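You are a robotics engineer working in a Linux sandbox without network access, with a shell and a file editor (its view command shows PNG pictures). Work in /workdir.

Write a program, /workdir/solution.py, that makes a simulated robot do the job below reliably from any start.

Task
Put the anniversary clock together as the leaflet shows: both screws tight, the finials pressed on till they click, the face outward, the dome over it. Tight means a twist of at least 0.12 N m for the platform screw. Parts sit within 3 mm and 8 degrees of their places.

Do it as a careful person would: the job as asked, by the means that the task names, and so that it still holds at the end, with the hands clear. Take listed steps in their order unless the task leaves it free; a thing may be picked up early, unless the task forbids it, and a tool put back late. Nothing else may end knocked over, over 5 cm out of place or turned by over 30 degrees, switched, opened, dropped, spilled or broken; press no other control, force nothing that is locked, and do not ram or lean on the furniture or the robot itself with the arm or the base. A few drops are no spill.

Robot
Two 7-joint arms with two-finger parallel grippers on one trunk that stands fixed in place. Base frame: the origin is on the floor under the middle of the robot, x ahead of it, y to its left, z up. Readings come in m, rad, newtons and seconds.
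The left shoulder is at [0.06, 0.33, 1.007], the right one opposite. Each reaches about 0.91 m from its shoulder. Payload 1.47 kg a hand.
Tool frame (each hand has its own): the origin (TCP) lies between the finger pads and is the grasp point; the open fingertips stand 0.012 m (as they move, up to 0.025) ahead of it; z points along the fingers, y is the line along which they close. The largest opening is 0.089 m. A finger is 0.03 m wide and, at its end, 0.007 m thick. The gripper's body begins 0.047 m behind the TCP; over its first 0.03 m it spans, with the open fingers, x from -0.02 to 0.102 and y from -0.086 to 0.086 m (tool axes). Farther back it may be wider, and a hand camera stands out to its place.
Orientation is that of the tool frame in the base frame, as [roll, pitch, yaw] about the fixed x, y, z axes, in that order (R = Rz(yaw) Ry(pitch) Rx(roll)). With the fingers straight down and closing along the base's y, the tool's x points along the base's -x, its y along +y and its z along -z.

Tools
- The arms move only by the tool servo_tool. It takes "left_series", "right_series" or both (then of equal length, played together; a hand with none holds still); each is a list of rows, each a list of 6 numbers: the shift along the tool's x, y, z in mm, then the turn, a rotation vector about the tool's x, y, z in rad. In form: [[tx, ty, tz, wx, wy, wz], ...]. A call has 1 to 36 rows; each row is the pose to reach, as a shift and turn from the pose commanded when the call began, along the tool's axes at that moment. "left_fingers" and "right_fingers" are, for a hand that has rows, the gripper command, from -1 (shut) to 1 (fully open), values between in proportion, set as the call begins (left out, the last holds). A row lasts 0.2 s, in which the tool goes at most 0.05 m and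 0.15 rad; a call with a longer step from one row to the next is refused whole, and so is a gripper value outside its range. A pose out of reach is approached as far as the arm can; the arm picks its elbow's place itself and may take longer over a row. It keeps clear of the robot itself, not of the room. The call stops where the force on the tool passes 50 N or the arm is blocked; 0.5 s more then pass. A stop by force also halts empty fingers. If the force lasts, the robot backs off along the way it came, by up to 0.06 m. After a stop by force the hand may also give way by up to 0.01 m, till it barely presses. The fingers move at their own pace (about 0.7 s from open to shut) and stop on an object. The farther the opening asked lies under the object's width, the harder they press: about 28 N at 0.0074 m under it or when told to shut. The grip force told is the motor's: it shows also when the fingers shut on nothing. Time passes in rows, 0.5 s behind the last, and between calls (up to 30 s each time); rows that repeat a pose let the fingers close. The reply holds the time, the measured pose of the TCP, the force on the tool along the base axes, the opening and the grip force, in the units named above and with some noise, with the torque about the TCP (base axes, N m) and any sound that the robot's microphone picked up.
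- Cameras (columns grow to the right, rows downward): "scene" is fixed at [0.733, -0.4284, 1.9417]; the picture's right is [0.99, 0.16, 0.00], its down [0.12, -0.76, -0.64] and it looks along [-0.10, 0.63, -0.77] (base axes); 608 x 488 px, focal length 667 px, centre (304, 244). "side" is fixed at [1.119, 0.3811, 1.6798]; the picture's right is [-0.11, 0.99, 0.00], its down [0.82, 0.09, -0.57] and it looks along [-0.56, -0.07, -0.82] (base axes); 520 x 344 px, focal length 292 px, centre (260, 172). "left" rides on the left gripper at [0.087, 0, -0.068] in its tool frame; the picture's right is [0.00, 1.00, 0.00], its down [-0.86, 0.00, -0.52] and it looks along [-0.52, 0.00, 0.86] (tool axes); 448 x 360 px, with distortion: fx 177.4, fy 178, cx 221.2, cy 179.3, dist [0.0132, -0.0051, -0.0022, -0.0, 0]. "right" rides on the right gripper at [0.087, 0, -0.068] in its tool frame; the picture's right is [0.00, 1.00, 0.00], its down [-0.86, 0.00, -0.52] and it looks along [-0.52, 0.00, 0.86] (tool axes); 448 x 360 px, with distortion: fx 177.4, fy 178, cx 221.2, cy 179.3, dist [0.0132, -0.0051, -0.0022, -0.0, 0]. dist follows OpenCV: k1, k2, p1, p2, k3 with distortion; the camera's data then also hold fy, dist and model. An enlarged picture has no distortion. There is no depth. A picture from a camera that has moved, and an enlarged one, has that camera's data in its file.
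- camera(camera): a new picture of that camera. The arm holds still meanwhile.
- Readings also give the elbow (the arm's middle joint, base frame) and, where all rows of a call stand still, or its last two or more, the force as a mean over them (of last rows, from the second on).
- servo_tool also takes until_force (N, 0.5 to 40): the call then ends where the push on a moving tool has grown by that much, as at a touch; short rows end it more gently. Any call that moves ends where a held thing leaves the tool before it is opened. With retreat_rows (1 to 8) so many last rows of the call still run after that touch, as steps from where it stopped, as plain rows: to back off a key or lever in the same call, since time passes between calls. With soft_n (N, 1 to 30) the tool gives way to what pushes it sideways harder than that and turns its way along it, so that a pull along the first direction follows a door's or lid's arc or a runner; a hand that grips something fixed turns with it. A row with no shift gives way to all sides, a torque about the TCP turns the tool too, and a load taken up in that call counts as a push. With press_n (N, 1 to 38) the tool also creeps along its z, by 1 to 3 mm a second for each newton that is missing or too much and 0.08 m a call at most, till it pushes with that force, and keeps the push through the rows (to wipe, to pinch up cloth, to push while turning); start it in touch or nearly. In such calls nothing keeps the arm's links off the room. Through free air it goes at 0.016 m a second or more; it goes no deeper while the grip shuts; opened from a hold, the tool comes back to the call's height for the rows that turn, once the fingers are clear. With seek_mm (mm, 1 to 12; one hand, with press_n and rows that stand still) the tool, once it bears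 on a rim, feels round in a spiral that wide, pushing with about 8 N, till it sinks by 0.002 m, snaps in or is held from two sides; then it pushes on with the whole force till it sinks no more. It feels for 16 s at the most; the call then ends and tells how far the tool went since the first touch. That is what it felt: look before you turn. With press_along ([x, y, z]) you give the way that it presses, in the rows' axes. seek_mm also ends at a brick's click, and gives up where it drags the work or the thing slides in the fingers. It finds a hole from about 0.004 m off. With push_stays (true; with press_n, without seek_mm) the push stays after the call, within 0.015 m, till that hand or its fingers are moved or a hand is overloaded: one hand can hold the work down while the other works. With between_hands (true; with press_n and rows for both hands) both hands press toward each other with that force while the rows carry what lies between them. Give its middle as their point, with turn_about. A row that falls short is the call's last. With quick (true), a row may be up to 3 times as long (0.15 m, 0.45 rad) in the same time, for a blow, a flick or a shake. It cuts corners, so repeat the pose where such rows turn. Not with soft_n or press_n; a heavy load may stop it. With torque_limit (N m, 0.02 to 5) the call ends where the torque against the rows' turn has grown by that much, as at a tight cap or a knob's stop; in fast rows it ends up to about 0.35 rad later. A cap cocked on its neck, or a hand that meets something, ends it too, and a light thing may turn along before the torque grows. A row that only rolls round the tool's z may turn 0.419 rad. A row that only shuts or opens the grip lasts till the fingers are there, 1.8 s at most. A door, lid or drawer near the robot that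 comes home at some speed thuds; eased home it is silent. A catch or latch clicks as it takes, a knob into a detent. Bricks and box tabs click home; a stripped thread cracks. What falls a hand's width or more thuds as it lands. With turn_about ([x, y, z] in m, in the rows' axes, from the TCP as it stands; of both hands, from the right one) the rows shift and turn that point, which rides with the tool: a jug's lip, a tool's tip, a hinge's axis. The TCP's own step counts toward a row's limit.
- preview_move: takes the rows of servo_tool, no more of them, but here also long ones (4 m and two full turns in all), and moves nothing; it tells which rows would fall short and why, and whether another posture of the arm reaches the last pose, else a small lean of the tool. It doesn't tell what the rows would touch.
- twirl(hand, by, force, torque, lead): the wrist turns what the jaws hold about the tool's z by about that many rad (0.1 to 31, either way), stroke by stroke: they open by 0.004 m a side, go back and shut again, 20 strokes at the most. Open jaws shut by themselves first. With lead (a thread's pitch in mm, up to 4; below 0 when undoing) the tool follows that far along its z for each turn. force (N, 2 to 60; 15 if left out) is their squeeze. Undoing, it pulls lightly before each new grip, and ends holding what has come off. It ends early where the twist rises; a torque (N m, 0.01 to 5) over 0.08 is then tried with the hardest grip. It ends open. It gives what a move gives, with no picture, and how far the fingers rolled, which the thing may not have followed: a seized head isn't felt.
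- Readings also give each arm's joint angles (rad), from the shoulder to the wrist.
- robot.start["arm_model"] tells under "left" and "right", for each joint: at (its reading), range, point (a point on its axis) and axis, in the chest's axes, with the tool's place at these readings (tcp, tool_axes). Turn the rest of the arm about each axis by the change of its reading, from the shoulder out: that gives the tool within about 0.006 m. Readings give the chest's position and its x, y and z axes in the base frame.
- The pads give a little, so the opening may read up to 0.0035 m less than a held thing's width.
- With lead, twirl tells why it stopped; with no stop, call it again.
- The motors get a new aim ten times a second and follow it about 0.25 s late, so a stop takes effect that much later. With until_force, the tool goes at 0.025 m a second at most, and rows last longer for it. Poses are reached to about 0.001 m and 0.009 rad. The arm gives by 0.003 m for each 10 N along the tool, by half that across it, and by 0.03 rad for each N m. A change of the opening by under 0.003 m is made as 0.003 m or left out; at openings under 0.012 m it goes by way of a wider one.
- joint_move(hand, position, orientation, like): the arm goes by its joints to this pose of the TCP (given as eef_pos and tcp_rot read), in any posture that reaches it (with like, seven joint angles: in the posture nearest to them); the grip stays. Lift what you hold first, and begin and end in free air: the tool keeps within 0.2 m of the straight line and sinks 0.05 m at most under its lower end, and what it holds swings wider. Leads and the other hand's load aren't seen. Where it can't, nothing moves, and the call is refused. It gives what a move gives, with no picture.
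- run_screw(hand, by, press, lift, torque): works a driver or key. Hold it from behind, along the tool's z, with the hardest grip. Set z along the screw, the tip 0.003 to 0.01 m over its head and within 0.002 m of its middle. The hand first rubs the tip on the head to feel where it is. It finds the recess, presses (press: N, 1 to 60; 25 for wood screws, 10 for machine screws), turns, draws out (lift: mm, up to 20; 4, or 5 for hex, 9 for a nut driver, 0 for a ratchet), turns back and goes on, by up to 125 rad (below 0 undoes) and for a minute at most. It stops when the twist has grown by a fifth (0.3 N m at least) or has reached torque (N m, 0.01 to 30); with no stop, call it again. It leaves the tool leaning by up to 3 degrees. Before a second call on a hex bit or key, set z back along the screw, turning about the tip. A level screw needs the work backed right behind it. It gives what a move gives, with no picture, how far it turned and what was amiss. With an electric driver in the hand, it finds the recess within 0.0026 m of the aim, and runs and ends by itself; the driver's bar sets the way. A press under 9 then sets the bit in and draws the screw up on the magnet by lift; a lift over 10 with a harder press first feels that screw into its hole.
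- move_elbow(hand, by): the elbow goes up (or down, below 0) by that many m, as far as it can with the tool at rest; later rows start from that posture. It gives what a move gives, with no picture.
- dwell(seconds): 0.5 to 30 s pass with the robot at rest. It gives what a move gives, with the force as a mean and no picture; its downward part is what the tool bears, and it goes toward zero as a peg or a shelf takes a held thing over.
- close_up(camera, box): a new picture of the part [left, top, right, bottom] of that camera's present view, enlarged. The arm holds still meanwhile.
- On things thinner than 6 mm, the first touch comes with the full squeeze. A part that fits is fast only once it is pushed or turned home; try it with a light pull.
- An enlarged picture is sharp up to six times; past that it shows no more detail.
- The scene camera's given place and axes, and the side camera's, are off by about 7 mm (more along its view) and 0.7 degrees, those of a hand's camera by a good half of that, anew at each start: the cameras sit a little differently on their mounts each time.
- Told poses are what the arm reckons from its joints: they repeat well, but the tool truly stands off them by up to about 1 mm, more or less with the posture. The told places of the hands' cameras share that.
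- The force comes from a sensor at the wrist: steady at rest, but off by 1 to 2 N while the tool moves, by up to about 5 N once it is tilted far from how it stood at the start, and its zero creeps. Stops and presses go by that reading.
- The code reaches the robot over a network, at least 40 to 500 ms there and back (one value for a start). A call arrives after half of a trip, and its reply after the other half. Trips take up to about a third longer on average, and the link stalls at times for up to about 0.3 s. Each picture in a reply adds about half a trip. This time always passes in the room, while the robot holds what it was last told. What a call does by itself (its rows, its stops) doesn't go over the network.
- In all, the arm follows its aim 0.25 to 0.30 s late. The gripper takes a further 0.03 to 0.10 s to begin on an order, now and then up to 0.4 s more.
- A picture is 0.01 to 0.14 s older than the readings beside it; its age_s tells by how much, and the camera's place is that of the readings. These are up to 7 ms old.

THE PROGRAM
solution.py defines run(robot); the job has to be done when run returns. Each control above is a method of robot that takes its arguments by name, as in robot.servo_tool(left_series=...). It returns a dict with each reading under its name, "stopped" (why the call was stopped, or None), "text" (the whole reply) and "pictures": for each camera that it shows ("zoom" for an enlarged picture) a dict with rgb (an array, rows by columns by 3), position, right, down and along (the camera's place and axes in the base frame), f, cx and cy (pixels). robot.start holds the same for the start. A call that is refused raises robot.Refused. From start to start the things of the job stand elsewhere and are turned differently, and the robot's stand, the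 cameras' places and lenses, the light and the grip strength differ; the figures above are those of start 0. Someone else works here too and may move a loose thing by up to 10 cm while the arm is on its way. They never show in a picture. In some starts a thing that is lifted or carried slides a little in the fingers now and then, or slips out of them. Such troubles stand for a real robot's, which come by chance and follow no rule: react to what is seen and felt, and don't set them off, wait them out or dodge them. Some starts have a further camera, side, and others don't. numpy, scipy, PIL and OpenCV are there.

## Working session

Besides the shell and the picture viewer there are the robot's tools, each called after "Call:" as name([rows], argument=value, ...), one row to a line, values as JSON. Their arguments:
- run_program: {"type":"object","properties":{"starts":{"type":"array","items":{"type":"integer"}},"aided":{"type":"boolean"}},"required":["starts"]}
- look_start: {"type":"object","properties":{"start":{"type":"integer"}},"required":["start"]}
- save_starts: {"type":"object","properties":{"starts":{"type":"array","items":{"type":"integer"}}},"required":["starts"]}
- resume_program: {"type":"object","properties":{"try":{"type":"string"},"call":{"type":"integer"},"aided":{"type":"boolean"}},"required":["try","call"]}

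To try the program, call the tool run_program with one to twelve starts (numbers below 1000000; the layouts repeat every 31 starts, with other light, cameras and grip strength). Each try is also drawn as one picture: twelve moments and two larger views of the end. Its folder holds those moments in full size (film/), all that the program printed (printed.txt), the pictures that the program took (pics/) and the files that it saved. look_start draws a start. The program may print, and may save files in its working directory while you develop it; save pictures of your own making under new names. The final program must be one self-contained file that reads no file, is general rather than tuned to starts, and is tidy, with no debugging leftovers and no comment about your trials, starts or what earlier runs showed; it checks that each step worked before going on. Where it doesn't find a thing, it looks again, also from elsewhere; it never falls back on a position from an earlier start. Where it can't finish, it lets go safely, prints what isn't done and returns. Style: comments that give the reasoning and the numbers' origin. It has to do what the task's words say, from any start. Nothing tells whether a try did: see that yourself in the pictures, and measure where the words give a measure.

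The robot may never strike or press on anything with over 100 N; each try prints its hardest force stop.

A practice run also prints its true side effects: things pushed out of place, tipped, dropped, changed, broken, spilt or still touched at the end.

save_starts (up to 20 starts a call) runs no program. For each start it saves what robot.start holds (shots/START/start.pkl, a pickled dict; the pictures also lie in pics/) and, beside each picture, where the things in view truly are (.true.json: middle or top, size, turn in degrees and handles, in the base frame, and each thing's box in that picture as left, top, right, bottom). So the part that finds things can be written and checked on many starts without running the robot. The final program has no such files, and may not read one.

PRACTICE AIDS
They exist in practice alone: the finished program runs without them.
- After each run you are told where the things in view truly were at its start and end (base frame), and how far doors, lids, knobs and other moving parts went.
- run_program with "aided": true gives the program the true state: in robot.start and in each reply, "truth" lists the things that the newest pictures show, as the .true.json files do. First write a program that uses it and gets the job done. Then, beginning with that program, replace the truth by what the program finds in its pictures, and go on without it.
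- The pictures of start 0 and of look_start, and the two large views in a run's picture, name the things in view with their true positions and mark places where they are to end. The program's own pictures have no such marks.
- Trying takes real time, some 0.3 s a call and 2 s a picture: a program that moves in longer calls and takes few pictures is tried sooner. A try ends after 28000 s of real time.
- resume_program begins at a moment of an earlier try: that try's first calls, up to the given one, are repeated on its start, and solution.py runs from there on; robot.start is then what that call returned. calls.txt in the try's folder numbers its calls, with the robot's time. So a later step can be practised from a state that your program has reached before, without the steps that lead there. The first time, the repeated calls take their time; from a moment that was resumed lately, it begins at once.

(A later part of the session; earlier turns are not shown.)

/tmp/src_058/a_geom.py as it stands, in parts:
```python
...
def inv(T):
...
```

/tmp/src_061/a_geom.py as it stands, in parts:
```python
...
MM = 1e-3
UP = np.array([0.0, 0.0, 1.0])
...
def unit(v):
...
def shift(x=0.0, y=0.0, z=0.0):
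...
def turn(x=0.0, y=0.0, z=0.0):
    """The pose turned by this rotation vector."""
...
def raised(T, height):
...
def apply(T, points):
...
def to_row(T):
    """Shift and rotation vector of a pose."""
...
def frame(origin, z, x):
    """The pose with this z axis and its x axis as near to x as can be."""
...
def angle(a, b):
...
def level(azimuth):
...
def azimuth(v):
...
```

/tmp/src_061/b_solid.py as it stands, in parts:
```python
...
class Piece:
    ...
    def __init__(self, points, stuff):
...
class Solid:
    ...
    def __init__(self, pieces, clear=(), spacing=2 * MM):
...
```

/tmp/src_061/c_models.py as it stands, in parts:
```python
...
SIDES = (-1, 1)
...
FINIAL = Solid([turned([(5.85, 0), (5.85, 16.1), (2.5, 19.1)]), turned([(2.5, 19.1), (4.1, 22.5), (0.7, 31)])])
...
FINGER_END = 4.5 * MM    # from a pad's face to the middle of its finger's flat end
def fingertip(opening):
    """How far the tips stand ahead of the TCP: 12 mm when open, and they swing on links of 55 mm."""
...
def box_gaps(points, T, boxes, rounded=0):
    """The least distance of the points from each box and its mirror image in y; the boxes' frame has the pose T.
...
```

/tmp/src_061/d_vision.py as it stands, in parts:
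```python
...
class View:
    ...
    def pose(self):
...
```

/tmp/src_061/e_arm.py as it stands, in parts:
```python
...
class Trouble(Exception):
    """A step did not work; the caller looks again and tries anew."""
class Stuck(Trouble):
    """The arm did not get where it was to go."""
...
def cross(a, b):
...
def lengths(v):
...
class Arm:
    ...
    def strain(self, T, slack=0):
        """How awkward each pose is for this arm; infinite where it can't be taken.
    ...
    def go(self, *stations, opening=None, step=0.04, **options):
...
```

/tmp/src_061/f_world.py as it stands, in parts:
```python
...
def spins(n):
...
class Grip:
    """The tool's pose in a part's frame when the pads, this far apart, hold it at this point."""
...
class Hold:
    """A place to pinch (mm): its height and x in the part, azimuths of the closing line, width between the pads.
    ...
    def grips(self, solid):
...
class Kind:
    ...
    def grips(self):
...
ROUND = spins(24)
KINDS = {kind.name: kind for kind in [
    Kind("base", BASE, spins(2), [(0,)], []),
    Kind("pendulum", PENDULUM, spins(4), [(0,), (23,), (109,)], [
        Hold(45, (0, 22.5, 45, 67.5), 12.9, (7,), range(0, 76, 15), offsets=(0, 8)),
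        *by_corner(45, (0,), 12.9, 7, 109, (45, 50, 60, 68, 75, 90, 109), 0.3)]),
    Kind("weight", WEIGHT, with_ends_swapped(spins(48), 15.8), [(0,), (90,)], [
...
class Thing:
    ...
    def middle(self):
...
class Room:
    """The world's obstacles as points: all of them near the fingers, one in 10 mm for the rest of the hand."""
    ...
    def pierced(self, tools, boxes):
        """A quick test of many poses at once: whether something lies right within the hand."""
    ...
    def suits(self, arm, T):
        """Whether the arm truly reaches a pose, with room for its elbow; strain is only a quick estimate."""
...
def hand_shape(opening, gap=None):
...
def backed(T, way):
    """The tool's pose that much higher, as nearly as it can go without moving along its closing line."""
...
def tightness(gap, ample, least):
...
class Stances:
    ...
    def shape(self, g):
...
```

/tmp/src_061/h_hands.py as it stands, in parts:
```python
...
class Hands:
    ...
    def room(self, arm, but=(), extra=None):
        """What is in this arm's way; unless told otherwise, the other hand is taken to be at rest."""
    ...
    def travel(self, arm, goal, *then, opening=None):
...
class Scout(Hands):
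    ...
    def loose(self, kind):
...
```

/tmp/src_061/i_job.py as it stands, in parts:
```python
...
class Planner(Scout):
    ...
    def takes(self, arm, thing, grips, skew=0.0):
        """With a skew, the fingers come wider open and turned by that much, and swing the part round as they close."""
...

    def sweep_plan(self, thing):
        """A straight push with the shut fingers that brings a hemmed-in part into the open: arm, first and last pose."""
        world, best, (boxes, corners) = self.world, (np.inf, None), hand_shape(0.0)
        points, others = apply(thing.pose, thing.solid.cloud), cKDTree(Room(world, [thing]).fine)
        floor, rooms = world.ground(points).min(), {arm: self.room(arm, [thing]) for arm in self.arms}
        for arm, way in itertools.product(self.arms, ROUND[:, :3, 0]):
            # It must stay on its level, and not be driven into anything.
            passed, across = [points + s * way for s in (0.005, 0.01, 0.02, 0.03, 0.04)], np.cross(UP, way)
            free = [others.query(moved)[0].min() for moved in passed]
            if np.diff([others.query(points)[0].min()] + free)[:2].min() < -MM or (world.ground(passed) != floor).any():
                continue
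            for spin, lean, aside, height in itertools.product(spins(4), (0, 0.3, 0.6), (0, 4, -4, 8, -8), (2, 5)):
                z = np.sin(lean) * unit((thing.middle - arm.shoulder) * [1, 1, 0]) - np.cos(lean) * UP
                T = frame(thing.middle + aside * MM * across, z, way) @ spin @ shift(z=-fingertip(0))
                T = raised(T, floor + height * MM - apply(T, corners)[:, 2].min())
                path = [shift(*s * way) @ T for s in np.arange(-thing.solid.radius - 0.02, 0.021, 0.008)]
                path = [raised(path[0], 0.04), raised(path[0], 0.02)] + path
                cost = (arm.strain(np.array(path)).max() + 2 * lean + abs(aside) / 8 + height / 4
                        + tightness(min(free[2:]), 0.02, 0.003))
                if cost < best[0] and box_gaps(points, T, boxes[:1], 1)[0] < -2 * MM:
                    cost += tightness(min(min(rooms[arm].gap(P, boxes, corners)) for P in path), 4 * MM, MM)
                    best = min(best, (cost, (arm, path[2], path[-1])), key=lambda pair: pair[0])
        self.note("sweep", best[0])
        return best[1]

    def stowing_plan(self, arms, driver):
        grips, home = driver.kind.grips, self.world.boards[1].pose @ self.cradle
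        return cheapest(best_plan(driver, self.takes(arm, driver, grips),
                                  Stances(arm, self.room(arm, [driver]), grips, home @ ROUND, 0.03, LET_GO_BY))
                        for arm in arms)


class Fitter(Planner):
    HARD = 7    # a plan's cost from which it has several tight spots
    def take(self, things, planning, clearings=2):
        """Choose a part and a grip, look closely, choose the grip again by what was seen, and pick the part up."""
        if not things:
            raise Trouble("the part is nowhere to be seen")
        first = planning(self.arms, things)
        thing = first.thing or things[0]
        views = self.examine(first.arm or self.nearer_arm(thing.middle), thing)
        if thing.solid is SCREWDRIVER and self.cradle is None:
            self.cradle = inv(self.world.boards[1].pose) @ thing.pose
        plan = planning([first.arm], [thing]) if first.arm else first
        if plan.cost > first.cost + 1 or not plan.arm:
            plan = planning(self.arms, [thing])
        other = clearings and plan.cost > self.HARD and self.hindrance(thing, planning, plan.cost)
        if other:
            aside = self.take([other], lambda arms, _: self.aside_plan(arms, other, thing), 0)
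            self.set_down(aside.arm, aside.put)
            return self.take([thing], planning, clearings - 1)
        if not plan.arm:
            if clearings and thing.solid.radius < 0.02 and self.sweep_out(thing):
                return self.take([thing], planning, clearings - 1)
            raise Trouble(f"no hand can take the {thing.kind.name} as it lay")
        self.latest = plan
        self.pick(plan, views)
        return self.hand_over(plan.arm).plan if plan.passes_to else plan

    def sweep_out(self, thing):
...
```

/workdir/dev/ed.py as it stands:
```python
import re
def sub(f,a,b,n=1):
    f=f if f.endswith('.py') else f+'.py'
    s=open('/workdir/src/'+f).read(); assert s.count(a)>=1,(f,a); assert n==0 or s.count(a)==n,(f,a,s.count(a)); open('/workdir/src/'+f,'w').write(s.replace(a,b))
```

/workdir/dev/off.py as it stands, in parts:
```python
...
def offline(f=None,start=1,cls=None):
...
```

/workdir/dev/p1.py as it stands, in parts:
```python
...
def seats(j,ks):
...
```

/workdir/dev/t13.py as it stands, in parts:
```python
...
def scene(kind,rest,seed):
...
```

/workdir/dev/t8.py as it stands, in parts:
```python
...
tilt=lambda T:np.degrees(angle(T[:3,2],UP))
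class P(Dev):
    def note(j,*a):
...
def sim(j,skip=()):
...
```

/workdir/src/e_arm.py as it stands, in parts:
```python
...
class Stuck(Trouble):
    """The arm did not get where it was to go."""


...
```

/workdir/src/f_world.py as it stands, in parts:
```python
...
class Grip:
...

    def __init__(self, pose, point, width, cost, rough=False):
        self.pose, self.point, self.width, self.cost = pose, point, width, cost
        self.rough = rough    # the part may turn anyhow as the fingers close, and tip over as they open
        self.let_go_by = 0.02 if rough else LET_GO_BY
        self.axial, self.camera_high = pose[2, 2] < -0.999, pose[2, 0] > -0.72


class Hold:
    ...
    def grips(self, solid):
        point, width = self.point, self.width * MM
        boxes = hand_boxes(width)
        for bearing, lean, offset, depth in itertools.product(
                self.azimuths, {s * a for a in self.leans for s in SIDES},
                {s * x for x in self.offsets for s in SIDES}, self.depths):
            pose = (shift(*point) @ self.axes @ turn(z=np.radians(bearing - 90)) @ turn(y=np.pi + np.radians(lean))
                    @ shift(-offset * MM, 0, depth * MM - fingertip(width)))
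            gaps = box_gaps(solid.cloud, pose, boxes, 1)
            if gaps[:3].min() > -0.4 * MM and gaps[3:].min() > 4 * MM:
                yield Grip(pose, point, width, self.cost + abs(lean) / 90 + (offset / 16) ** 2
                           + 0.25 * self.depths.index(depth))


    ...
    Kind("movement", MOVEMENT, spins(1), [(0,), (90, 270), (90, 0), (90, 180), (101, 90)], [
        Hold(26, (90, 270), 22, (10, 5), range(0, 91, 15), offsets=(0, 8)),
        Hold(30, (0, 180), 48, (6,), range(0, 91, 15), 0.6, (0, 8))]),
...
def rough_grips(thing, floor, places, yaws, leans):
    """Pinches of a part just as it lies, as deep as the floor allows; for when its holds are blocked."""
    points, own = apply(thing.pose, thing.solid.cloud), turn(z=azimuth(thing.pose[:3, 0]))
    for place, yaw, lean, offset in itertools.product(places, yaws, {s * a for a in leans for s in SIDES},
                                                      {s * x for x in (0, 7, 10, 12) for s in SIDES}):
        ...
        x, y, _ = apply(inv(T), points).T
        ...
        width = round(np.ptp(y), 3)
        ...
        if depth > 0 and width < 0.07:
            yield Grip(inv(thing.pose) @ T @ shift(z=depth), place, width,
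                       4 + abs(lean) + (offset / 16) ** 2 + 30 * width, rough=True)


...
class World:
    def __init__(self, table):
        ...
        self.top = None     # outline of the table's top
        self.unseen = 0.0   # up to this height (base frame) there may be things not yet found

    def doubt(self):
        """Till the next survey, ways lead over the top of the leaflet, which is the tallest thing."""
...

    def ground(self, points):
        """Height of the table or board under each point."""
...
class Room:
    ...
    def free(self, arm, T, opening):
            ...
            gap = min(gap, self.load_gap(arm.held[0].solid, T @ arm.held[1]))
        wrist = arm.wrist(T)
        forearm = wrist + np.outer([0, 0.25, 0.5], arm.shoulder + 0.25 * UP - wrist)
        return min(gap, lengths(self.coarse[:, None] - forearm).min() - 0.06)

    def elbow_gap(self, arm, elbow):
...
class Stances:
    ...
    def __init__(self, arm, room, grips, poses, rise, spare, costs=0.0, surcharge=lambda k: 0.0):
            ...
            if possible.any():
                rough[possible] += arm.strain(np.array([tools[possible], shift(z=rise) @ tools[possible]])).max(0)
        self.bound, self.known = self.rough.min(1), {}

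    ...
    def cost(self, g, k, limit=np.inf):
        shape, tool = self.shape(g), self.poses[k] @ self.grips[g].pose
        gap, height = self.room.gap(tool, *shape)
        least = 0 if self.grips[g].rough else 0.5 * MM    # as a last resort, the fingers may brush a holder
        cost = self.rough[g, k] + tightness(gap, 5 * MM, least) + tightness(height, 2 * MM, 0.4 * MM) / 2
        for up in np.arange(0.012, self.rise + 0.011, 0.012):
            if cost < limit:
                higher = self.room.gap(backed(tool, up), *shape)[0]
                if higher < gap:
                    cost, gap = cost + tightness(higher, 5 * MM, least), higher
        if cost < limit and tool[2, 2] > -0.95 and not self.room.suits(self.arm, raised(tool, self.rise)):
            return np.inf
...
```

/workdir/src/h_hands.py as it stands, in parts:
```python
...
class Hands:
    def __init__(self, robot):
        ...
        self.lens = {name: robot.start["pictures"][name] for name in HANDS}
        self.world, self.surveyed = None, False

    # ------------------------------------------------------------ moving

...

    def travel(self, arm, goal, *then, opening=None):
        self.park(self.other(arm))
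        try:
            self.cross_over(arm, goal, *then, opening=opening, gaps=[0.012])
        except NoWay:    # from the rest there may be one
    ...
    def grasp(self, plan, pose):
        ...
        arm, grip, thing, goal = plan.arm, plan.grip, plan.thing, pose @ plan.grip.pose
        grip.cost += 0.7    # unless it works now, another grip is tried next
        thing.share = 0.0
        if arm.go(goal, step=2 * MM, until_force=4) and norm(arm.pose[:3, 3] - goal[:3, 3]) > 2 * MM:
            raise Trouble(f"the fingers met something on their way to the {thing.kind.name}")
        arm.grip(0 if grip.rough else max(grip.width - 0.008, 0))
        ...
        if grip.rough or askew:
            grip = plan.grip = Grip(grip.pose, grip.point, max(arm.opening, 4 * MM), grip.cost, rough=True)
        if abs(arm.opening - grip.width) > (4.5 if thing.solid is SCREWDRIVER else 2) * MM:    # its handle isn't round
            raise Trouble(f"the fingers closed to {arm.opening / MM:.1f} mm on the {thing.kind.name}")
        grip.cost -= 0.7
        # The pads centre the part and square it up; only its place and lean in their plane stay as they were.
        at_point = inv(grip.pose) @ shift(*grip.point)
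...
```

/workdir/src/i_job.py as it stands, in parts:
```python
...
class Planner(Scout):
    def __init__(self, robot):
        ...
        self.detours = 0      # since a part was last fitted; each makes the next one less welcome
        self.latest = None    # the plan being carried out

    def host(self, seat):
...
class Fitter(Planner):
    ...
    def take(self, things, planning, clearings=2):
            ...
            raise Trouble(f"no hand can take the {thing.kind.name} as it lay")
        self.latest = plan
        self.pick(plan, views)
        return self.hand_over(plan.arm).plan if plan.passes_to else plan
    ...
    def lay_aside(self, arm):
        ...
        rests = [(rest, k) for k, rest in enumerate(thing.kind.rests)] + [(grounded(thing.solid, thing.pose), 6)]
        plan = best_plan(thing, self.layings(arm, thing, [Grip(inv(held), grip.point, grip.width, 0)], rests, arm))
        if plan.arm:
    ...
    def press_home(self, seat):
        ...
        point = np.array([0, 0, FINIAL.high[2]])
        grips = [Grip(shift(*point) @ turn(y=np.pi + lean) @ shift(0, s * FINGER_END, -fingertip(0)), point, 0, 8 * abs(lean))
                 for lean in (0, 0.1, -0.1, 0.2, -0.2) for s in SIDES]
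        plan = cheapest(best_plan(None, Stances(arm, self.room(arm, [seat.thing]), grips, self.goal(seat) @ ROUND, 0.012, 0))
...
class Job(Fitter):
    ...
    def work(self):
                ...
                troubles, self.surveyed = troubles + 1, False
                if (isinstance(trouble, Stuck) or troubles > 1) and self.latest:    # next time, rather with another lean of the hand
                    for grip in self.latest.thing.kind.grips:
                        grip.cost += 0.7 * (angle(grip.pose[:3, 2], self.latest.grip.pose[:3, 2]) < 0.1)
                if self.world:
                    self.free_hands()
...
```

```bash
cd /workdir; grep -n "self.travel(" src/*.py | cut -c1-170; cat > /tmp/e1.py <<'EOF'
exec(open('/workdir/dev/ed.py').read())
sub('f_world','''    def __init__(self, pose, point, width, cost, rough=False):
        self.pose, self.point, self.width, self.cost = pose, point, width, cost
''','''    def __init__(self, solid, pose, point, width, cost, rough=False):
        self.solid, self.pose, self.point, self.width, self.cost = solid, pose, point, width, cost
''')
sub('f_world','''                yield Grip(pose, point, width, self.cost + abs(lean) / 90''','''                yield Grip(solid, pose, point, width, self.cost + abs(lean) / 90''')
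sub('f_world','''            yield Grip(inv(thing.pose) @ T @ shift(z=depth), place, width,''','''            yield Grip(thing.solid, inv(thing.pose) @ T @ shift(z=depth), place, width,''')
sub('f_world','''Hold(26, (90, 270), 22, (10, 5), range(0, 91, 15), offsets=(0, 8)),''','''Hold(26, (90, 270), 22, (10, 5), range(0, 91, 15), offsets=(0, 8, 12.5)),''')
sub('f_world','''        self.unseen = 0.0   # up to this height (base frame) there may be things not yet found
''','''        self.unseen = 0.0   # up to this height (base frame) there may be things not yet found
        self.snags = []     # (arm, tool pose) where something went wrong
''')
sub('f_world','''    def ground(self, points):''','''    def misgivings(self, arm, tools):
        """A cost for poses that are like one with a snag (within 4 cm or 35 degrees), so that the next try differs."""
        cost = np.zeros(len(tools))
        for T in (T for other, T in self.snags if other is arm):
            turned = np.arccos(np.minimum(np.abs((tools[:, :3, 1:3] * T[:3, 1:3]).sum(1)), 1)).sum(1)
            cost += 2 * np.maximum(1 - lengths((tools - T)[:, :2, 3]) / 0.04 - turned / 0.6, 0)
        return cost

    def ground(self, points):''')
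sub('f_world','''        wrist = arm.wrist(T)
        forearm = wrist + np.outer([0, 0.25, 0.5], arm.shoulder + 0.25 * UP - wrist)
        return min(gap, lengths(self.coarse[:, None] - forearm).min() - 0.06)
''','''        return min(gap, self.forearm_gap(arm, T))

    def forearm_gap(self, arm, T):
        """The wrist is about 0.13 m thick."""
        wrist = arm.wrist(T)
        forearm = wrist + np.outer([0, 0.12, 0.25, 0.5], arm.shoulder + 0.25 * UP - wrist)
        return self.coarse_tree.query(forearm, distance_upper_bound=0.1)[0].min() - 0.066
''')
sub('f_world','''                rough[possible] += arm.strain(np.array([tools[possible], shift(z=rise) @ tools[possible]])).max(0)
''','''                tools = tools[possible]
                rough[possible] += arm.strain(np.array([tools, shift(z=rise) @ tools])).max(0) + room.world.misgivings(arm, tools)
''')
sub('f_world','''        shape, tool = self.shape(g), self.poses[k] @ self.grips[g].pose
        gap, height = self.room.gap(tool, *shape)
        least = 0 if self.grips[g].rough else 0.5 * MM    # as a last resort, the fingers may brush a holder
        cost = self.rough[g, k] + tightness(gap, 5 * MM, least) + tightness(height, 2 * MM, 0.4 * MM) / 2
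        for up in np.arange(0.012, self.rise + 0.011, 0.012):
            if cost < limit:
                higher = self.room.gap(backed(tool, up), *shape)[0]
                if higher < gap:
                    cost, gap = cost + tightness(higher, 5 * MM, least), higher
''','''        grip, shape, pose = self.grips[g], self.shape(g), self.poses[k]
        tool, open_hand = pose @ grip.pose, hand_shape(grip.width + self.spare)[0]
        gap, height = self.room.gap(tool, *shape)
        least = 0 if grip.rough else 0.5 * MM    # as a last resort, the fingers may brush a holder
        cost = (self.rough[g, k] + tightness(gap, 5 * MM, least) + tightness(height, 2 * MM, 0.4 * MM) / 2
                + tightness(self.room.forearm_gap(self.arm, tool), 0.02, 0.004))
        for up in np.arange(0.012, self.rise + 0.011, 0.012):
            if cost < limit:
                higher = self.room.gap(backed(tool, up), *shape)[0]
                if higher < gap:
                    cost, gap = cost + tightness(higher, 5 * MM, least), higher
                if grip.width and box_gaps(grip.solid.cloud, inv(pose) @ backed(tool, up), open_hand, 1).min() < 0:
                    return np.inf    # the part itself is in the way
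''')
sub('h_hands','''        self.world, self.surveyed = None, False
''','''        self.world, self.surveyed = None, False
        self.latest = None    # the arm that last went to work somewhere, and its pose there
''')
sub('h_hands','''    def travel(self, arm, goal, *then, opening=None):
''','''    def travel(self, arm, goal, *then, opening=None):
        if then:
            self.latest = arm, goal
''')
sub('h_hands','''        grip.cost += 0.7    # unless it works now, another grip is tried next
''','')
sub('h_hands','''        grip.cost -= 0.7
''','')
sub('h_hands','''raise Trouble(f"the fingers met something''','''raise Stuck(f"the fingers met something''')
sub('h_hands','''raise Trouble(f"the fingers closed to''','''raise Stuck(f"the fingers closed to''')
sub('h_hands','''Grip(grip.pose, grip.point, max(''','''Grip(grip.solid, grip.pose, grip.point, max(''')
sub('e_arm','''    """The arm did not get where it was to go."""''','''    """The arm or the fingers did not get where they were to go."""''')
sub('i_job','''        self.latest = None    # the plan being carried out
''','')
sub('i_job','''        self.latest = plan
''','')
sub('i_job','''[Grip(inv(held), grip.point''','''[Grip(thing.solid, inv(held), grip.point''')
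sub('i_job','''        grips = [Grip(shift(*point) @ turn(y=np.pi + lean) @ shift(0, s * FINGER_END, -fingertip(0)), point, 0, 8 * abs(lean))
                 for lean in (0, 0.1, -0.1, 0.2, -0.2) for s in SIDES]''','''        grips = [Grip(FINIAL, shift(*point) @ turn(y=np.pi + lean) @ shift(0, s * FINGER_END, -fingertip(0)), point, 0,
                      8 * abs(lean)) for lean in (0, 0.1, -0.1, 0.2, -0.2) for s in SIDES]''')
sub('i_job','''                if (isinstance(trouble, Stuck) or troubles > 1) and self.latest:    # next time, rather with another lean of the hand
                    for grip in self.latest.thing.kind.grips:
                        grip.cost += 0.7 * (angle(grip.pose[:3, 2], self.latest.grip.pose[:3, 2]) < 0.1)
''','''                if (isinstance(trouble, Stuck) or troubles > 1) and self.latest:
                    self.world.snags.append(self.latest)
''')
EOF
python /tmp/e1.py; grep -n "Grip(" src/*.py dev/*.py | cut -c1-150; cat dev/t8.py; cat dev/t13.py
```

```text
src/h_hands.py:135:                return self.travel(arm, barred[-1], opening=None if arm.held else FULL_OPENING)
src/h_hands.py:160:        self.travel(arm, backed(plan.taken @ grip.pose, 0.04),
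src/h_hands.py:229:        self.travel(giver, pose @ inv(giver.held[1]))
src/h_hands.py:330:        self.travel(arm, tool(0.03), tool(0.014))
src/i_job.py:316:            self.travel(arm, raised(first, 0.04), raised(first, 0.02), opening=0)
src/i_job.py:439:        self.travel(arm, raised(T, 0.04), opening=FULL_OPENING)
src/i_job.py:461:        self.travel(arm, tool(seat.clear + 0.025), tool(seat.clear + 0.012))
src/i_job.py:564:        self.travel(arm, tool(0.02), tool(0.012), opening=0)
src/i_job.py:619:        self.travel(arm, tool(0.03, 0.018), tool(0.012, 0.018), opening=0.018)
src/i_job.py:683:        self.travel(arm, tool(0.03), tool(0.012))
src/f_world.py:44:                yield Grip(solid, pose, point, width, self.cost + abs(lean) / 90 + (offset / 16) ** 2
src/f_world.py:156:            yield Grip(thing.solid, inv(thing.pose) @ T @ shift(z=depth), place, width,
src/h_hands.py:191:            grip = plan.grip = Grip(grip.solid, grip.pose, grip.point, max(arm.opening, 4 * MM), grip.cost, rough=True)
src/i_job.py:326:        plan = best_plan(thing, self.layings(arm, thing, [Grip(thing.solid, inv(held), grip.point, grip.width, 0)], rests, arm))
src/i_job.py:551:        grips = [Grip(FINIAL, shift(*point) @ turn(y=np.pi + lean) @ shift(0, s * FINGER_END, -fingertip(0)), point, 0,
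# offline planning over saved survey states
import warnings; warnings.simplefilter('ignore')
import os
exec(open('/workdir/dev/off.py').read()); VERBOSE=0
tilt=lambda T:np.degrees(angle(T[:3,2],UP))
class P(Dev):
    def note(j,*a):
        if a[0]=="meeting": print(" meet",a[1].round(),a[2].round(1),"%.1f"%a[3],end="")
    def examine(j,arm,thing):
        j.take_post(arm,thing.middle,thing.solid.radius,()); return []
    def pick(j,plan,views):
        j.last=plan; G=plan.taken@plan.grip.pose; j.travel(plan.arm,backed(G,.04),G,backed(G,.04),opening=plan.grip.width+plan.spare+.01); plan.arm.grip(plan.grip.width); plan.arm.held=plan.thing,inv(plan.grip.pose); plan.arm.plan=plan
    def sight_blade(j,arm): pass
    def feel_hold(j,arm): pass
    def sight_offer(j,plan,pose): print(' FLIP',end=''); return pose
    def grasp(j,plan,pose):
        plan.arm.go(pose@plan.grip.pose); plan.arm.grip(plan.grip.width); plan.arm.held=plan.thing,inv(plan.grip.pose); plan.arm.plan=plan
    def carry(j,arm,pose,h):
        G=pose@inv(arm.held[1]); j.travel(arm,raised(G,h),G,raised(G,.04)); arm.held=None
    def set_down(j,arm,pose,look=True):
        p=j.last; th=p.thing; j.carry(arm,pose,.03)
        if th.solid is SCREWDRIVER and pose is p.taken: return
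        print(' %s %s%.1f(t%.0f>%.0f h%.0f %s)'%(th.kind.name[:6],arm.name[0],p.cost,tilt(th.pose),tilt(pose),1000*(apply(pose,th.solid.points)[:,2].min()-j.world.ground(pose[:3,3])),(pose[:2,3]*1000).round()),end='')
        th.pose=pose; m=th.middle
        if p.grip.rough: print('ROUGH',end='')
        if p.grip.rough and th.solid is PLATFORM and .19<pose[2,2]<.9: th.pose=shift(*m[:2],j.world.ground(m))@turn(z=azimuth(pose[:3,0]))@th.kind.rests[0]
        if th.solid is WEIGHT: th.pose=raised(pose,j.world.ground(m)-apply(pose,th.solid.points)[:,2].min())
    def insert(j,arm,seat):
        p=j.last; j.carry(arm,p.put,seat.clear+.025)
        if p.cost>3: print(' %s %s%.1f'%(seat.kind.name[:4],arm.name[0],p.cost),end='')
        p.thing.pose=raised(p.put,-seat.release); p.thing.host=j.host(seat); seat.thing=p.thing
    def measure_host(j,*a): pass
    def aim_at(j,*a): pass
    def search_seats(j,*a): pass
    def press_home(j,seat): seat.snug=True
    def run_down(j,seat): seat.snug=True
    def drive(j,arm,seat,start):
        if seat is j.screws[0]: print(' drv %s%.1f'%(arm.name[0],j.last.cost),end='')
        held=arm.held; j.carry(arm,start,.04); arm.held=held; seat.tight=True
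_route=route
def route(arm,room,goal,opening,ample):
    way=_route(arm,room,goal,opening,ample)
    if not way: print(' noway%.0f'%(1000*ample),end='')
    return way
def sim(j,skip=()):
    if os.environ.get("UPTO"): j.seats=j.seats[:int(os.environ["UPTO"])]
    out=[]
    for words,act in iter(lambda:next(j.undone(),None),None):
        out.append(words)
        if out.count(words)>5: print(' LOOP',words,end=''); return
        try: act()
        except Trouble as t:
            for a in j.arms: a.held=None
            print(' **%s: %s**'%(words,t),end=''); pickle.dump(j.state(),open('/tmp/fail_%d_%s.pkl'%(s,words.split()[2]),'wb'))
            if 'tighten' in words:
                for q in j.screws: q.tight=True
                continue
            if 'fit' not in words: return
            seat=act.args[0][0]; L=j.loose(seat.kind); th=L[0] if L else part(seat.kind.name,np.eye(4)); print((th.middle*1000).round(),'t%.0f'%tilt(th.pose),end='')
            th.pose=j.goal(seat); th.host=j.host(seat); seat.thing=th
def with_truth_rest(j,s):
    for p in j.world.parts:
        x=min([x for x in truth(s) if NAMES.get(x['name'])==p.kind.name],key=lambda x:norm(p.middle-x['centre']),default=None)
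        if not x or p.solid is SCREWDRIVER or norm(p.middle-x['centre'])>.015: continue
        if p.kind.name=='screw' and x['tilt'] in(0,180): p.pose=shift(*x['centre'][:2],j.world.ground(x['centre']))@p.kind.rests[2*bool(x['tilt'])]
        elif x['tilt']==0: p.pose=upright(p.pose); p.pose=shift(*(np.array(x['centre'])-p.middle)*[0,0,1])@p.pose if p.kind.name in('face','platform') else p.pose
if __name__=='__main__':
  for s in map(int,sys.argv[1:]):
    j=offline('/workdir/dev/states/%d.pkl'%s,s,P); with_truth_rest(j,s); t0=time.time(); print(s,end=':'); sim(j); print('  %.0fs'%(time.time()-t0),flush=True)
# offline: fallen parts.  t13.py kind rest n seed
__name__='x'
exec(open('/workdir/dev/t8.py').read())
import io,contextlib
STATES=[0,1,2,5,6,8,9,11,12,13,15,16]
def scene(kind,rest,seed):
    rng=np.random.default_rng(seed); s=STATES[seed%len(STATES)]
    j=offline('/workdir/dev/states/%d.pkl'%s,s,P); with_truth_rest(j,s); K=KINDS[kind]
    if kind=='screwdriver': stop=10
    else: stop=[i for i,q in enumerate(j.seats) if q.kind is K][-1]
    for q in j.seats[:stop]:
        L=j.loose(q.kind); th=L[0] if L else part(q.kind.name,np.eye(4))
        if not L: j.world.parts.append(th)
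        th.pose=j.goal(q)@(turn(z=np.pi) if q.kind.name=='movement' and -j.goal(q)[:3,1]@unit(j.goal(q)[:3,3]-j.arms[0].shoulder)>.6 else np.eye(4)); th.host=j.host(q); q.thing=th; q.snug=True; q.tight=kind!='screwdriver'
    j.seats=j.seats[:stop+(kind!='screwdriver')]
    L=j.loose(K); th=L[0] if L else part(kind,j.world.boards[0].pose)
    if not L: j.world.parts.append(th)
    if kind=='screwdriver': j.cradle=inv(j.world.boards[1].pose)@th.pose
    a,b=th.middle,j.base.middle; tree=cKDTree(Room(j.world,[th]).fine[:,:2]); rim=ConvexHull(j.world.top).equations
    while 1:
        p=a+(b-a)*rng.uniform(0,.9)+rng.normal(0,.04,3); p[2]=j.world.ground(p)
        T=shift(*p)@turn(z=rng.uniform(0,7))@K.rests[rest]; pts=apply(T,K.solid.cloud)
        if tree.query(pts[:,:2])[0].min()>.002 and np.ptp(j.world.ground(pts))==0 and (pts[:,:2]@rim[:,:2].T+rim[:,2]).max()<-.005: break
    th.pose=T; return j,s,th
if 'NOMAIN' not in globals():
  kind=sys.argv[1]
  for rest in map(int,sys.argv[2].split(',')):
    for seed in range(int(sys.argv[4]) if len(sys.argv)>4 else 0,int(sys.argv[3])):
        j,s,th=scene(kind,rest,seed); t0=time.time(); print(kind,rest,seed,'s%d'%s,(th.middle[:2]*1000).round(),end=':'); sim(j); print('  %.0fs'%(time.time()-t0),flush=True)
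```

```bash
cd /workdir; export OMP_NUM_THREADS=1 OPENBLAS_NUM_THREADS=1; cat > /tmp/e2.py <<'EOF'
exec(open('/workdir/dev/ed.py').read())
sub('f_world','''        tool, open_hand = pose @ grip.pose, hand_shape(grip.width + self.spare)[0]
''','''        tool = pose @ grip.pose
''')
sub('f_world','''                if grip.width and box_gaps(grip.solid.cloud, inv(pose) @ backed(tool, up), open_hand, 1).min() < 0:
                    return np.inf    # the part itself is in the way
        if cost < limit and tool[2, 2] > -0.95 and not self.room.suits(self.arm, raised(tool, self.rise)):
            return np.inf
        return cost + self.surcharge(k) if cost < limit else cost
''','''        if cost < limit and tool[2, 2] > -0.99 and self.spare and self.catches(grip, pose):
            return np.inf
        if cost < limit and tool[2, 2] > -0.95 and not self.room.suits(self.arm, raised(tool, self.rise)):
            return np.inf
        return cost + self.surcharge(k) if cost < limit else cost

    def catches(self, grip, pose):
        """Whether leaning fingers, open and on their way up, would catch on the part itself."""
        boxes = hand_shape(grip.width + self.spare)[0]
        gaps = [box_gaps(grip.solid.cloud, inv(pose) @ backed(pose @ grip.pose, up), boxes, 1).min()
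                for up in (0, 0.008, 0.016, 0.028, 0.04)]
        return min(gaps) < min(gaps[0], 0.3 * MM) - 0.3 * MM
''')
EOF
python /tmp/e2.py; cat > /tmp/c2.py <<'EOF'
__name__='x'
exec(open('/workdir/dev/t8.py').read())
f,lay,last=sys.argv[1],int(sys.argv[2]),sys.argv[3]
j=offline(f,lay,P); s=lay
j.seats=j.seats[:[i for i,q in enumerate(j.seats) if q.kind.name==last][-1]+1]
for p in j.world.parts:
    if not p.host: print(p.kind.name,(p.middle*1000).round(),'t%.0f'%tilt(p.pose),end='; ')
print(); t0=time.time(); sim(j); print(' %.0fs'%(time.time()-t0), j.last.cost, to_row(inv(j.last.grip.pose))*1000)
EOF
(python /tmp/c2.py runs/061_start50/n1029_lastlook_movement0.pkl 19 movement > /tmp/o1 2>&1 &  python /tmp/c2.py runs/061_start32/n0435_lastlook_pillar0.pkl 1 pillar >/tmp/o2 2>&1; wait); cat /tmp/o1 /tmp/o2
```

```text
base [667.  94. 788.] t0; dome [ 684. -450.  837.] t0; movement [730. -48. 766.] t90; screwdriver [ 586. -160.  761.] t80; finial [ 755. -288.  754.] t91; finial [ 627. -238.  753.] t90; face [766. 316. 776.] t6; 
 22s 2.950460394661131 [  -35.02     0.      32.96 -2720.7      0.   -1570.8 ]
base [605.  31. 788.] t0; dome [ 720. -162.  845.] t0; movement [ 658. -339.  769.] t2; screwdriver [ 589. -159.  761.] t81; platform [752. 486. 762.] t14; finial [ 868. -168.  745.] t91; finial [ 799. -316.  754.] t90; pillar [850.  49. 748.] t90; pillar [660. 481. 781.] t0; screw [ 539. -290.  744.] t0; screw [ 580. -228.  753.] t46; face [766. 317. 776.] t2; 
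 **fit the pillar (1 to go): no hand can take the pillar as it lay**[850.  49. 748.] t90 21s 0.1462844075234566 [    0.       0.      72.78    -0.   -3141.59    -0.  ]
```

```bash
cd /workdir; export OMP_NUM_THREADS=1 OPENBLAS_NUM_THREADS=1; ls runs/061_start32/ | grep -i "n043\|n042\|n041" ; python dev/mont.py 2 1 runs/061_start32/n0435_lastlook_pillar0.jpg $(ls runs/061_start32/n04[0-3]*examine*pillar*.jpg | head -1) $(ls runs/061_start32/n04*pan*.jpg | head -2); grep -n "LEAFLET" -A3 src/c_models.py | head -20
```

```text
n0420_baseturn_bit0.jpg
n0420_baseturn_bit0.pkl
n0420_baseturn_bit1.jpg
n0420_baseturn_bit1.pkl
n0420_baseturn_bit2.jpg
n0420_baseturn_bit2.pkl
n0430_examine_pillar0.jpg
n0430_examine_pillar0.pkl
n0430_examine_pillar1.jpg
n0430_examine_pillar1.pkl
n0435_lastlook_pillar0.jpg
n0435_lastlook_pillar0.pkl
107:LEAFLET = Solid(
108-    [Piece([(x, y, z) for x in (-210, 210) for y, z in ((0, 0), (1, 0), (149, 257), (150, 257))], DIAL),
109-     Piece([(x, y, z) for x in (-210, 210) for y, z in ((8, 0), (190, 0), (152, 250))], OTHER)], spacing=8 * MM)
110-
```

View /tmp/a.png

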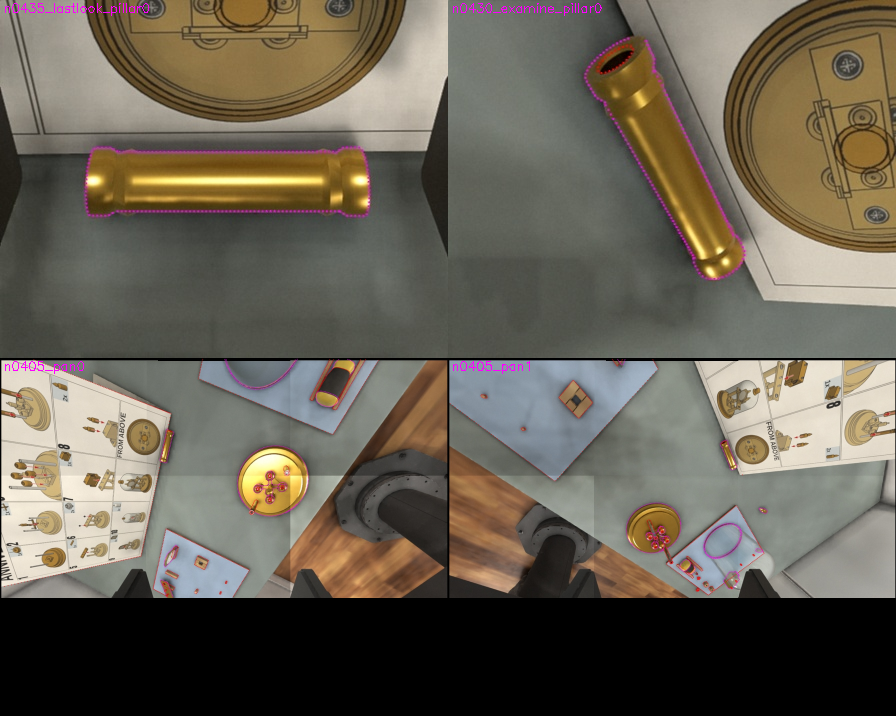

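```bash
cd /workdir; export OMP_NUM_THREADS=1 OPENBLAS_NUM_THREADS=1; cat > /tmp/c3.py <<'EOF'
__name__='x'
exec(open('/workdir/dev/t8.py').read())
j=offline('runs/061_start32/n0435_lastlook_pillar0.pkl',1,P)
th=min(j.loose(KINDS['pillar']),key=lambda t:t.middle[2])
print(th.pose[:3,2], th.middle)
gs=[g for g in th.kind.grips if g.width>.06]
for arm in j.arms:
    S=j.takes(arm,th,gs); room=S.room
    for g,G in enumerate(gs):
        for k,pose in enumerate(S.poses):
            T=pose@G.pose; lean=np.degrees(np.arccos(-T[2,2]))
            if np.isfinite(S.rough[g,k]):
                print(arm.name,g,k,'lean %.0f'%lean,'rough %.1f'%S.rough[g,k],'gap',(np.array(room.gap(T,*S.shape(g)))*1000).round(1),'fore %.0f'%(1000*room.forearm_gap(arm,T)),'cost %.1f'%S.cost(g,k),room.suits(arm,raised(T,.04)),'camup %.1f'%T[2,0])
EOF
python /tmp/c3.py | head -50; sed -n '/def strain/,/def chain/p' src/e_arm.py
```

```text
[-0.06 -1.   -0.  ] [0.85 0.05 0.75]
left 6 3 lean 45 rough 0.6 gap [-2.3  2.8] fore 5 cost inf True camup 0.7
left 6 4 lean 60 rough 0.4 gap [2.5 2.9] fore -10 cost inf True camup 0.9
left 7 3 lean 45 rough 0.5 gap [-1.   3.7] fore 5 cost inf True camup 0.7
left 7 4 lean 60 rough 0.4 gap [3.8 3.5] fore -10 cost inf True camup 0.9
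left 9 3 lean 45 rough 0.5 gap [-1.   1.2] fore 3 cost inf True camup 0.7
left 9 4 lean 60 rough 0.4 gap [3.8 0.5] fore -10 cost inf True camup 0.9
left 16 39 lean 45 rough 0.6 gap [-2.3  2.8] fore 5 cost inf True camup 0.7
left 16 40 lean 60 rough 0.4 gap [2.5 2.9] fore -10 cost inf True camup 0.9
left 17 39 lean 45 rough 0.5 gap [-1.   3.7] fore 5 cost inf True camup 0.7
left 17 40 lean 60 rough 0.4 gap [3.8 3.5] fore -10 cost inf True camup 0.9
left 19 39 lean 45 rough 0.5 gap [-1.   1.2] fore 3 cost inf True camup 0.7
left 19 40 lean 60 rough 0.4 gap [3.8 0.5] fore -10 cost inf True camup 0.9
    def strain(self, T, slack=0):
        """How awkward each pose is for this arm; infinite where it can't be taken.

        Plans keep off the limits; slack (up to 1) gives that margin back, for poses that came out a little off.
        """
        wrist, twist = self.wrist(T), np.abs(self.twist(T))
        span, out = lengths(wrist - self.shoulder), lengths((wrist - self.shoulder)[..., :2])
        inward = -(T[..., :2, 2] * (wrist - self.shoulder)[..., :2]).sum(-1) / out
        # The room behind the robot is out of sight and may be tight, so the elbow stays over the robot's own stand.
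        bend = np.arccos(np.clip((UPPER_ARM ** 2 + span ** 2 - FOREARM ** 2) / (2 * UPPER_ARM * span), -1, 1))
        back = -UPPER_ARM * np.cos(np.arctan2((wrist - self.shoulder)[..., 2], out) + bend)
        possible = ((span < ARM_SPAN + 0.008 * slack) & (out > 0.19 - 0.02 * slack) & (twist < WRIST_LIMIT + 0.1 * slack)
                    & (inward < 0.8 + 0.1 * slack) & (T[..., 2, 2] < 0.1 + 0.1 * slack) & (back < self.rear + 0.03 * slack))
        return np.where(possible, np.maximum(span - 0.6, 0) * 12 + 0.08 * twist + np.maximum(twist - 2.3, 0)
                        + np.maximum(0.26 - out, 0) * 10 + np.maximum(inward, 0), np.inf)

    def posed(self, position, z, twist):
        position, z = np.asarray(position, float), unit(z)
        return frame(position, z, self.neutral_x(position, z)) @ turn(z=twist)

    def chain(self, joints):
```

```bash
cd /workdir; export OMP_NUM_THREADS=1 OPENBLAS_NUM_THREADS=1; cat > /tmp/e3.py <<'EOF'
exec(open('/workdir/dev/ed.py').read())
s=open('/workdir/src/i_job.py').read()
a=s.index('    def sweep_plan'); b=s.index('    def stowing_plan')
s=s[:a]+'''    def sweep_plan(self, thing):
        """A straight push with the shut fingers that brings a hemmed-in part into the open: arm, first and last pose."""
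        world, options, (boxes, corners) = self.world, [], hand_shape(0.0)
        points, others = apply(thing.pose, thing.solid.cloud), cKDTree(Room(world, [thing]).fine)
        floor, rooms = world.ground(points).min(), {arm: self.room(arm, [thing]) for arm in self.arms}
        leans = [(0, 0), *itertools.product((0.3, 0.6, 0.8, 1.0), (0, -0.4, 0.4))]
        for way in ROUND[:, :3, 0]:
            # It must stay on its level, and not be driven into anything.
            passed, across = [points + s * way for s in (0.005, 0.01, 0.02, 0.03, 0.04)], np.cross(UP, way)
            free = [others.query(moved)[0].min() for moved in passed]
            if np.diff([others.query(points)[0].min()] + free)[:2].min() < -MM or (world.ground(passed) != floor).any():
                continue
            behind = thing.middle + ((points - thing.middle) @ way).min() * way
            for arm, spin, (lean, bearing) in itertools.product(self.arms, spins(4), leans):
                out = azimuth(thing.middle - arm.shoulder)
                T = frame(behind, np.sin(lean) * level(out + bearing) - np.cos(lean) * UP, way) @ spin @ shift(z=-fingertip(0))
                T = raised(T, floor - apply(T, corners)[:, 2].min())
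                path = np.array([shift(*s * way + height * UP) @ T for s, height in
                                 [(-0.024, 0.04), (-0.024, 0.02)] + [(s, 0) for s in np.arange(-0.024, 0.033, 0.008)]])
                cost = (arm.strain(path).max() + 2 * lean + abs(bearing) + tightness(min(free[2:]), 0.02, 0.003)
                        + 0.5 * way @ level(out) + world.misgivings(arm, path[:1])[0])
                options += [(cost + abs(aside) / 8 + height / 4, arm, shift(*(aside * across + height * UP) * MM) @ path)
                            for aside in (0, 4, -4, 8, -8) for height in (2, 5) if np.isfinite(cost)]
        best = np.inf, None
        for cost, arm, path in sorted(options, key=lambda option: option[0]):
            if cost < best[0] and box_gaps(points, path[-3], boxes[:1], 1)[0] < -2 * MM and not rooms[arm].pierced(path, boxes).any():
                gap = min(min(*rooms[arm].gap(T, boxes, corners), rooms[arm].forearm_gap(arm, T) - 4 * MM) for T in path)
                if cost + tightness(gap, 4 * MM, MM) < best[0] and rooms[arm].suits(arm, path[0]):
                    best = cost + tightness(gap, 4 * MM, MM), (arm, path[2], path[-1])
        self.note("sweep", best[0])
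        return best[1]

'''+s[b:]
open('/workdir/src/i_job.py','w').write(s)
sub('i_job','''thing.solid.radius < 0.02 and self.sweep_out(thing)''','''thing.solid.radius < 0.05 and self.sweep_out(thing)''')
EOF
python /tmp/e3.py; cat > /tmp/c4.py <<'EOF'
__name__='x'
exec(open('/workdir/dev/t8.py').read())
print({k:round(v.solid.radius,3) for k,v in KINDS.items()})
j=offline('runs/061_start32/n0435_lastlook_pillar0.pkl',1,P)
th=min(j.loose(KINDS['pillar']),key=lambda t:t.middle[2])
t0=time.time(); sw=j.sweep_plan(th); print(time.time()-t0)
arm,a,b=sw; print(arm.name,a[:3,3]*1000,b[:3,3]*1000,a[:3,2],a[:3,0])
EOF
python /tmp/c4.py; grep -l "sweep" runs/0[56]*/log.txt | xargs grep -h "sweep\|swept" | cut -c1-120 | head -20;  grep -l "sweep" runs/0[56]*/log.txt
```

```text
{'base': np.float64(0.085), 'pendulum': np.float64(0.036), 'weight': np.float64(0.009), 'pillar': np.float64(0.034), 'platform': np.float64(0.054), 'screw': np.float64(0.006), 'movement': np.float64(0.038), 'finial': np.float64(0.017), 'face': np.float64(0.037), 'screwdriver': np.float64(0.048), 'dome': np.float64(0.116)}
1.8841288089752197
left [841.47 112.77 767.06] [826.98  58.68 767.06] [ 0.79 -0.28 -0.54] [ 0.52 -0.14  0.84]
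#283 t=317 sweep 2.6952
#286 t=338 swept None [ 0.6  -0.54  0.03]
#721 t=1040 sweep inf
#701 t=1107 sweep 2.6572
#704 t=1136 swept None [-0.28  0.13 -0.72]
#1188 t=1674 sweep inf
#1293 t=1812 sweep inf
#984 t=1479 sweep inf
#1135 t=1606 sweep inf
runs/055_start3/log.txt
runs/057_start3/log.txt
runs/058_start3/log.txt
runs/061_start37/log.txt
runs/061_start41/log.txt
```

```bash
cd /workdir; export OMP_NUM_THREADS=1 OPENBLAS_NUM_THREADS=1; cat > dev/t16.py <<'EOF'
# offline: parts that rolled against something.  t16.py kind rest n [first]
NOMAIN=1
exec(open('/workdir/dev/t13.py').read())
def sweep_out(j,thing):
    sw=j.sweep_plan(thing)
    if sw:
        arm,a,b=sw; j.travel(arm,raised(a,.04),a,b,raised(b,.04),opening=0); thing.pose=shift(*.028*unit((b-a)[:3,3]))@thing.pose; print(' SWEEP',end='')
    return bool(sw)
P.sweep_out=sweep_out
def rolled(kind,rest,seed):
    j,s,th=scene(kind,rest,seed); rng=np.random.default_rng(seed+1000); rim=ConvexHull(j.world.top).equations
    tree=cKDTree(Room(j.world,[th]).fine); T0=th.pose
    for _ in range(200):
        T=shift(*th.middle)@turn(z=rng.uniform(0,7))@shift(*-th.middle)@T0; way=unit(np.cross(T[:3,2],UP)) if abs(T[2,2])<.9 else level(rng.uniform(0,7))
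        pts=apply(T,th.solid.cloud)
        if tree.query(pts)[0].min()<.002: continue
        for d in np.arange(0,.3,.001):
            q=pts+d*way
            if (q[:,:2]@rim[:,:2].T+rim[:,2]).max()>-.005: break
            g=j.world.ground(q)
            if g.max()<pts[:,2].min()-.001: pts[:,2]-=pts[:,2].min()-g.max(); T=raised(T,g.max()-apply(T,th.solid.cloud)[:,2].min()); continue
            if tree.query(q,distance_upper_bound=.01)[0].min()<.0012 or g.max()>pts[:,2].min()+.001:
                th.pose=shift(*(d-.001)*way)@T; return j,s,th
    return j,s,th
kind=sys.argv[1]
for rest in map(int,sys.argv[2].split(',')):
    for seed in range(int(sys.argv[4]) if len(sys.argv)>4 else 0,int(sys.argv[3])):
        j,s,th=rolled(kind,rest,seed); t0=time.time(); print(kind,rest,seed,'s%d'%s,(th.middle*1000).round(),end=':'); sim(j); print('  %.0fs'%(time.time()-t0),flush=True)
EOF
(timeout 550 python dev/t16.py pillar 1 14 > /tmp/o1 2>&1 & timeout 550 python dev/t16.py finial 1 14 >/tmp/o2 2>&1; wait); cut -c1-230 /tmp/o1 /tmp/o2
```

```text
pillar 1 0 s0 [462. 485. 748.]: pill l4.9  3s
pillar 1 1 s1 [632. 242. 748.]: pillar l5.9(t90>90 h0 [662. 189.])  5s
pillar 1 2 s2 [622. 415. 756.]:  3s
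pillar 1 3 s5 [718. 430. 756.]: pill l3.4  3s
pillar 1 4 s6 [703. 180. 748.]: pillar l6.8(t90>90 h0 [682. 210.])  8s
pillar 1 5 s8 [563. 223. 747.]:  3s
pillar 1 6 s9 [682. 225. 748.]: pillar l5.2(t90>90 h0 [736. 193.])  7s
pillar 1 7 s11 [658. 160. 748.]: pillar l4.9(t90>90 h0 [752. 161.])  4s
pillar 1 8 s12 [646. 397. 756.]:  3s
pillar 1 9 s13 [254. 614. 756.]: pillar l4.4(t90>0 h0 [530. 586.])  3s
pillar 1 10 s15 [661. 487. 756.]: pillar l5.4(t90>90 h0 [606. 420.])  6s
pillar 1 11 s16 [715. 424. 756.]:  3s
pillar 1 12 s0 [338. 671. 756.]: pill l3.1  3s
pillar 1 13 s1 [731. 384. 756.]: pillar l5.5(t90>90 h0 [662. 189.])  6s
finial 1 0 s0 [556. 307. 746.]: finial l7.2(t90>90 h0 [659. 314.])  21s
finial 1 1 s1 [656. -28. 746.]: dome r1.6(t0>0 h0 [ 734. -249.]) finial l7.3(t90>90 h0 [655. 209.])  49s
finial 1 2 s2 [ 589. -175.  754.]: screwd r3.0(t84>83 h0 [766.   6.]) finial r6.5(t90>90 h0 [612.  13.]) screwd r2.1(t83>84 h0 [ 609. -172.])  21s
finial 1 3 s5 [ 542. -195.  746.]: finial r10.9(t90>90 h1 [576. -37.])ROUGH  39s
finial 1 4 s6 [ 663. -152.  754.]: dome r2.5(t0>0 h0 [ 884. -309.])  18s
finial 1 5 s8 [580.  48. 745.]: finial l9.8(t90>90 h0 [632. 377.])  28s
finial 1 6 s9 [ 623. -351.  754.]: fini r3.2  7s
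finial 1 7 s11 [ 682. -223.  754.]: dome r1.8(t0>0 h0 [ 734. -421.])  21s
finial 1 8 s12 [ 617. -214.  754.]: finial r6.4(t90>90 h0 [552. -31.])  6s
finial 1 9 s13 [426. 360. 746.]: finial l11.2(t90>90 h0 [577. 478.])  21s
finial 1 10 s15 [651. -50. 746.]: finial l10.4(t90>90 h0 [626. 363.])  33s
finial 1 11 s16 [ 604. -349.  754.]: fini r3.1  6s
finial 1 12 s0 [818. 264. 754.]: dome l1.7(t5>0 h0 [393. 908.]) finial l6.5(t90>90 h0 [696. 276.])  18s
finial 1 13 s1 [737. 248. 746.]: finial l12.1(t90>90 h1 [691. 193.])ROUGH finial l6.1(t90>90 h0 [676. 183.])  37s
```

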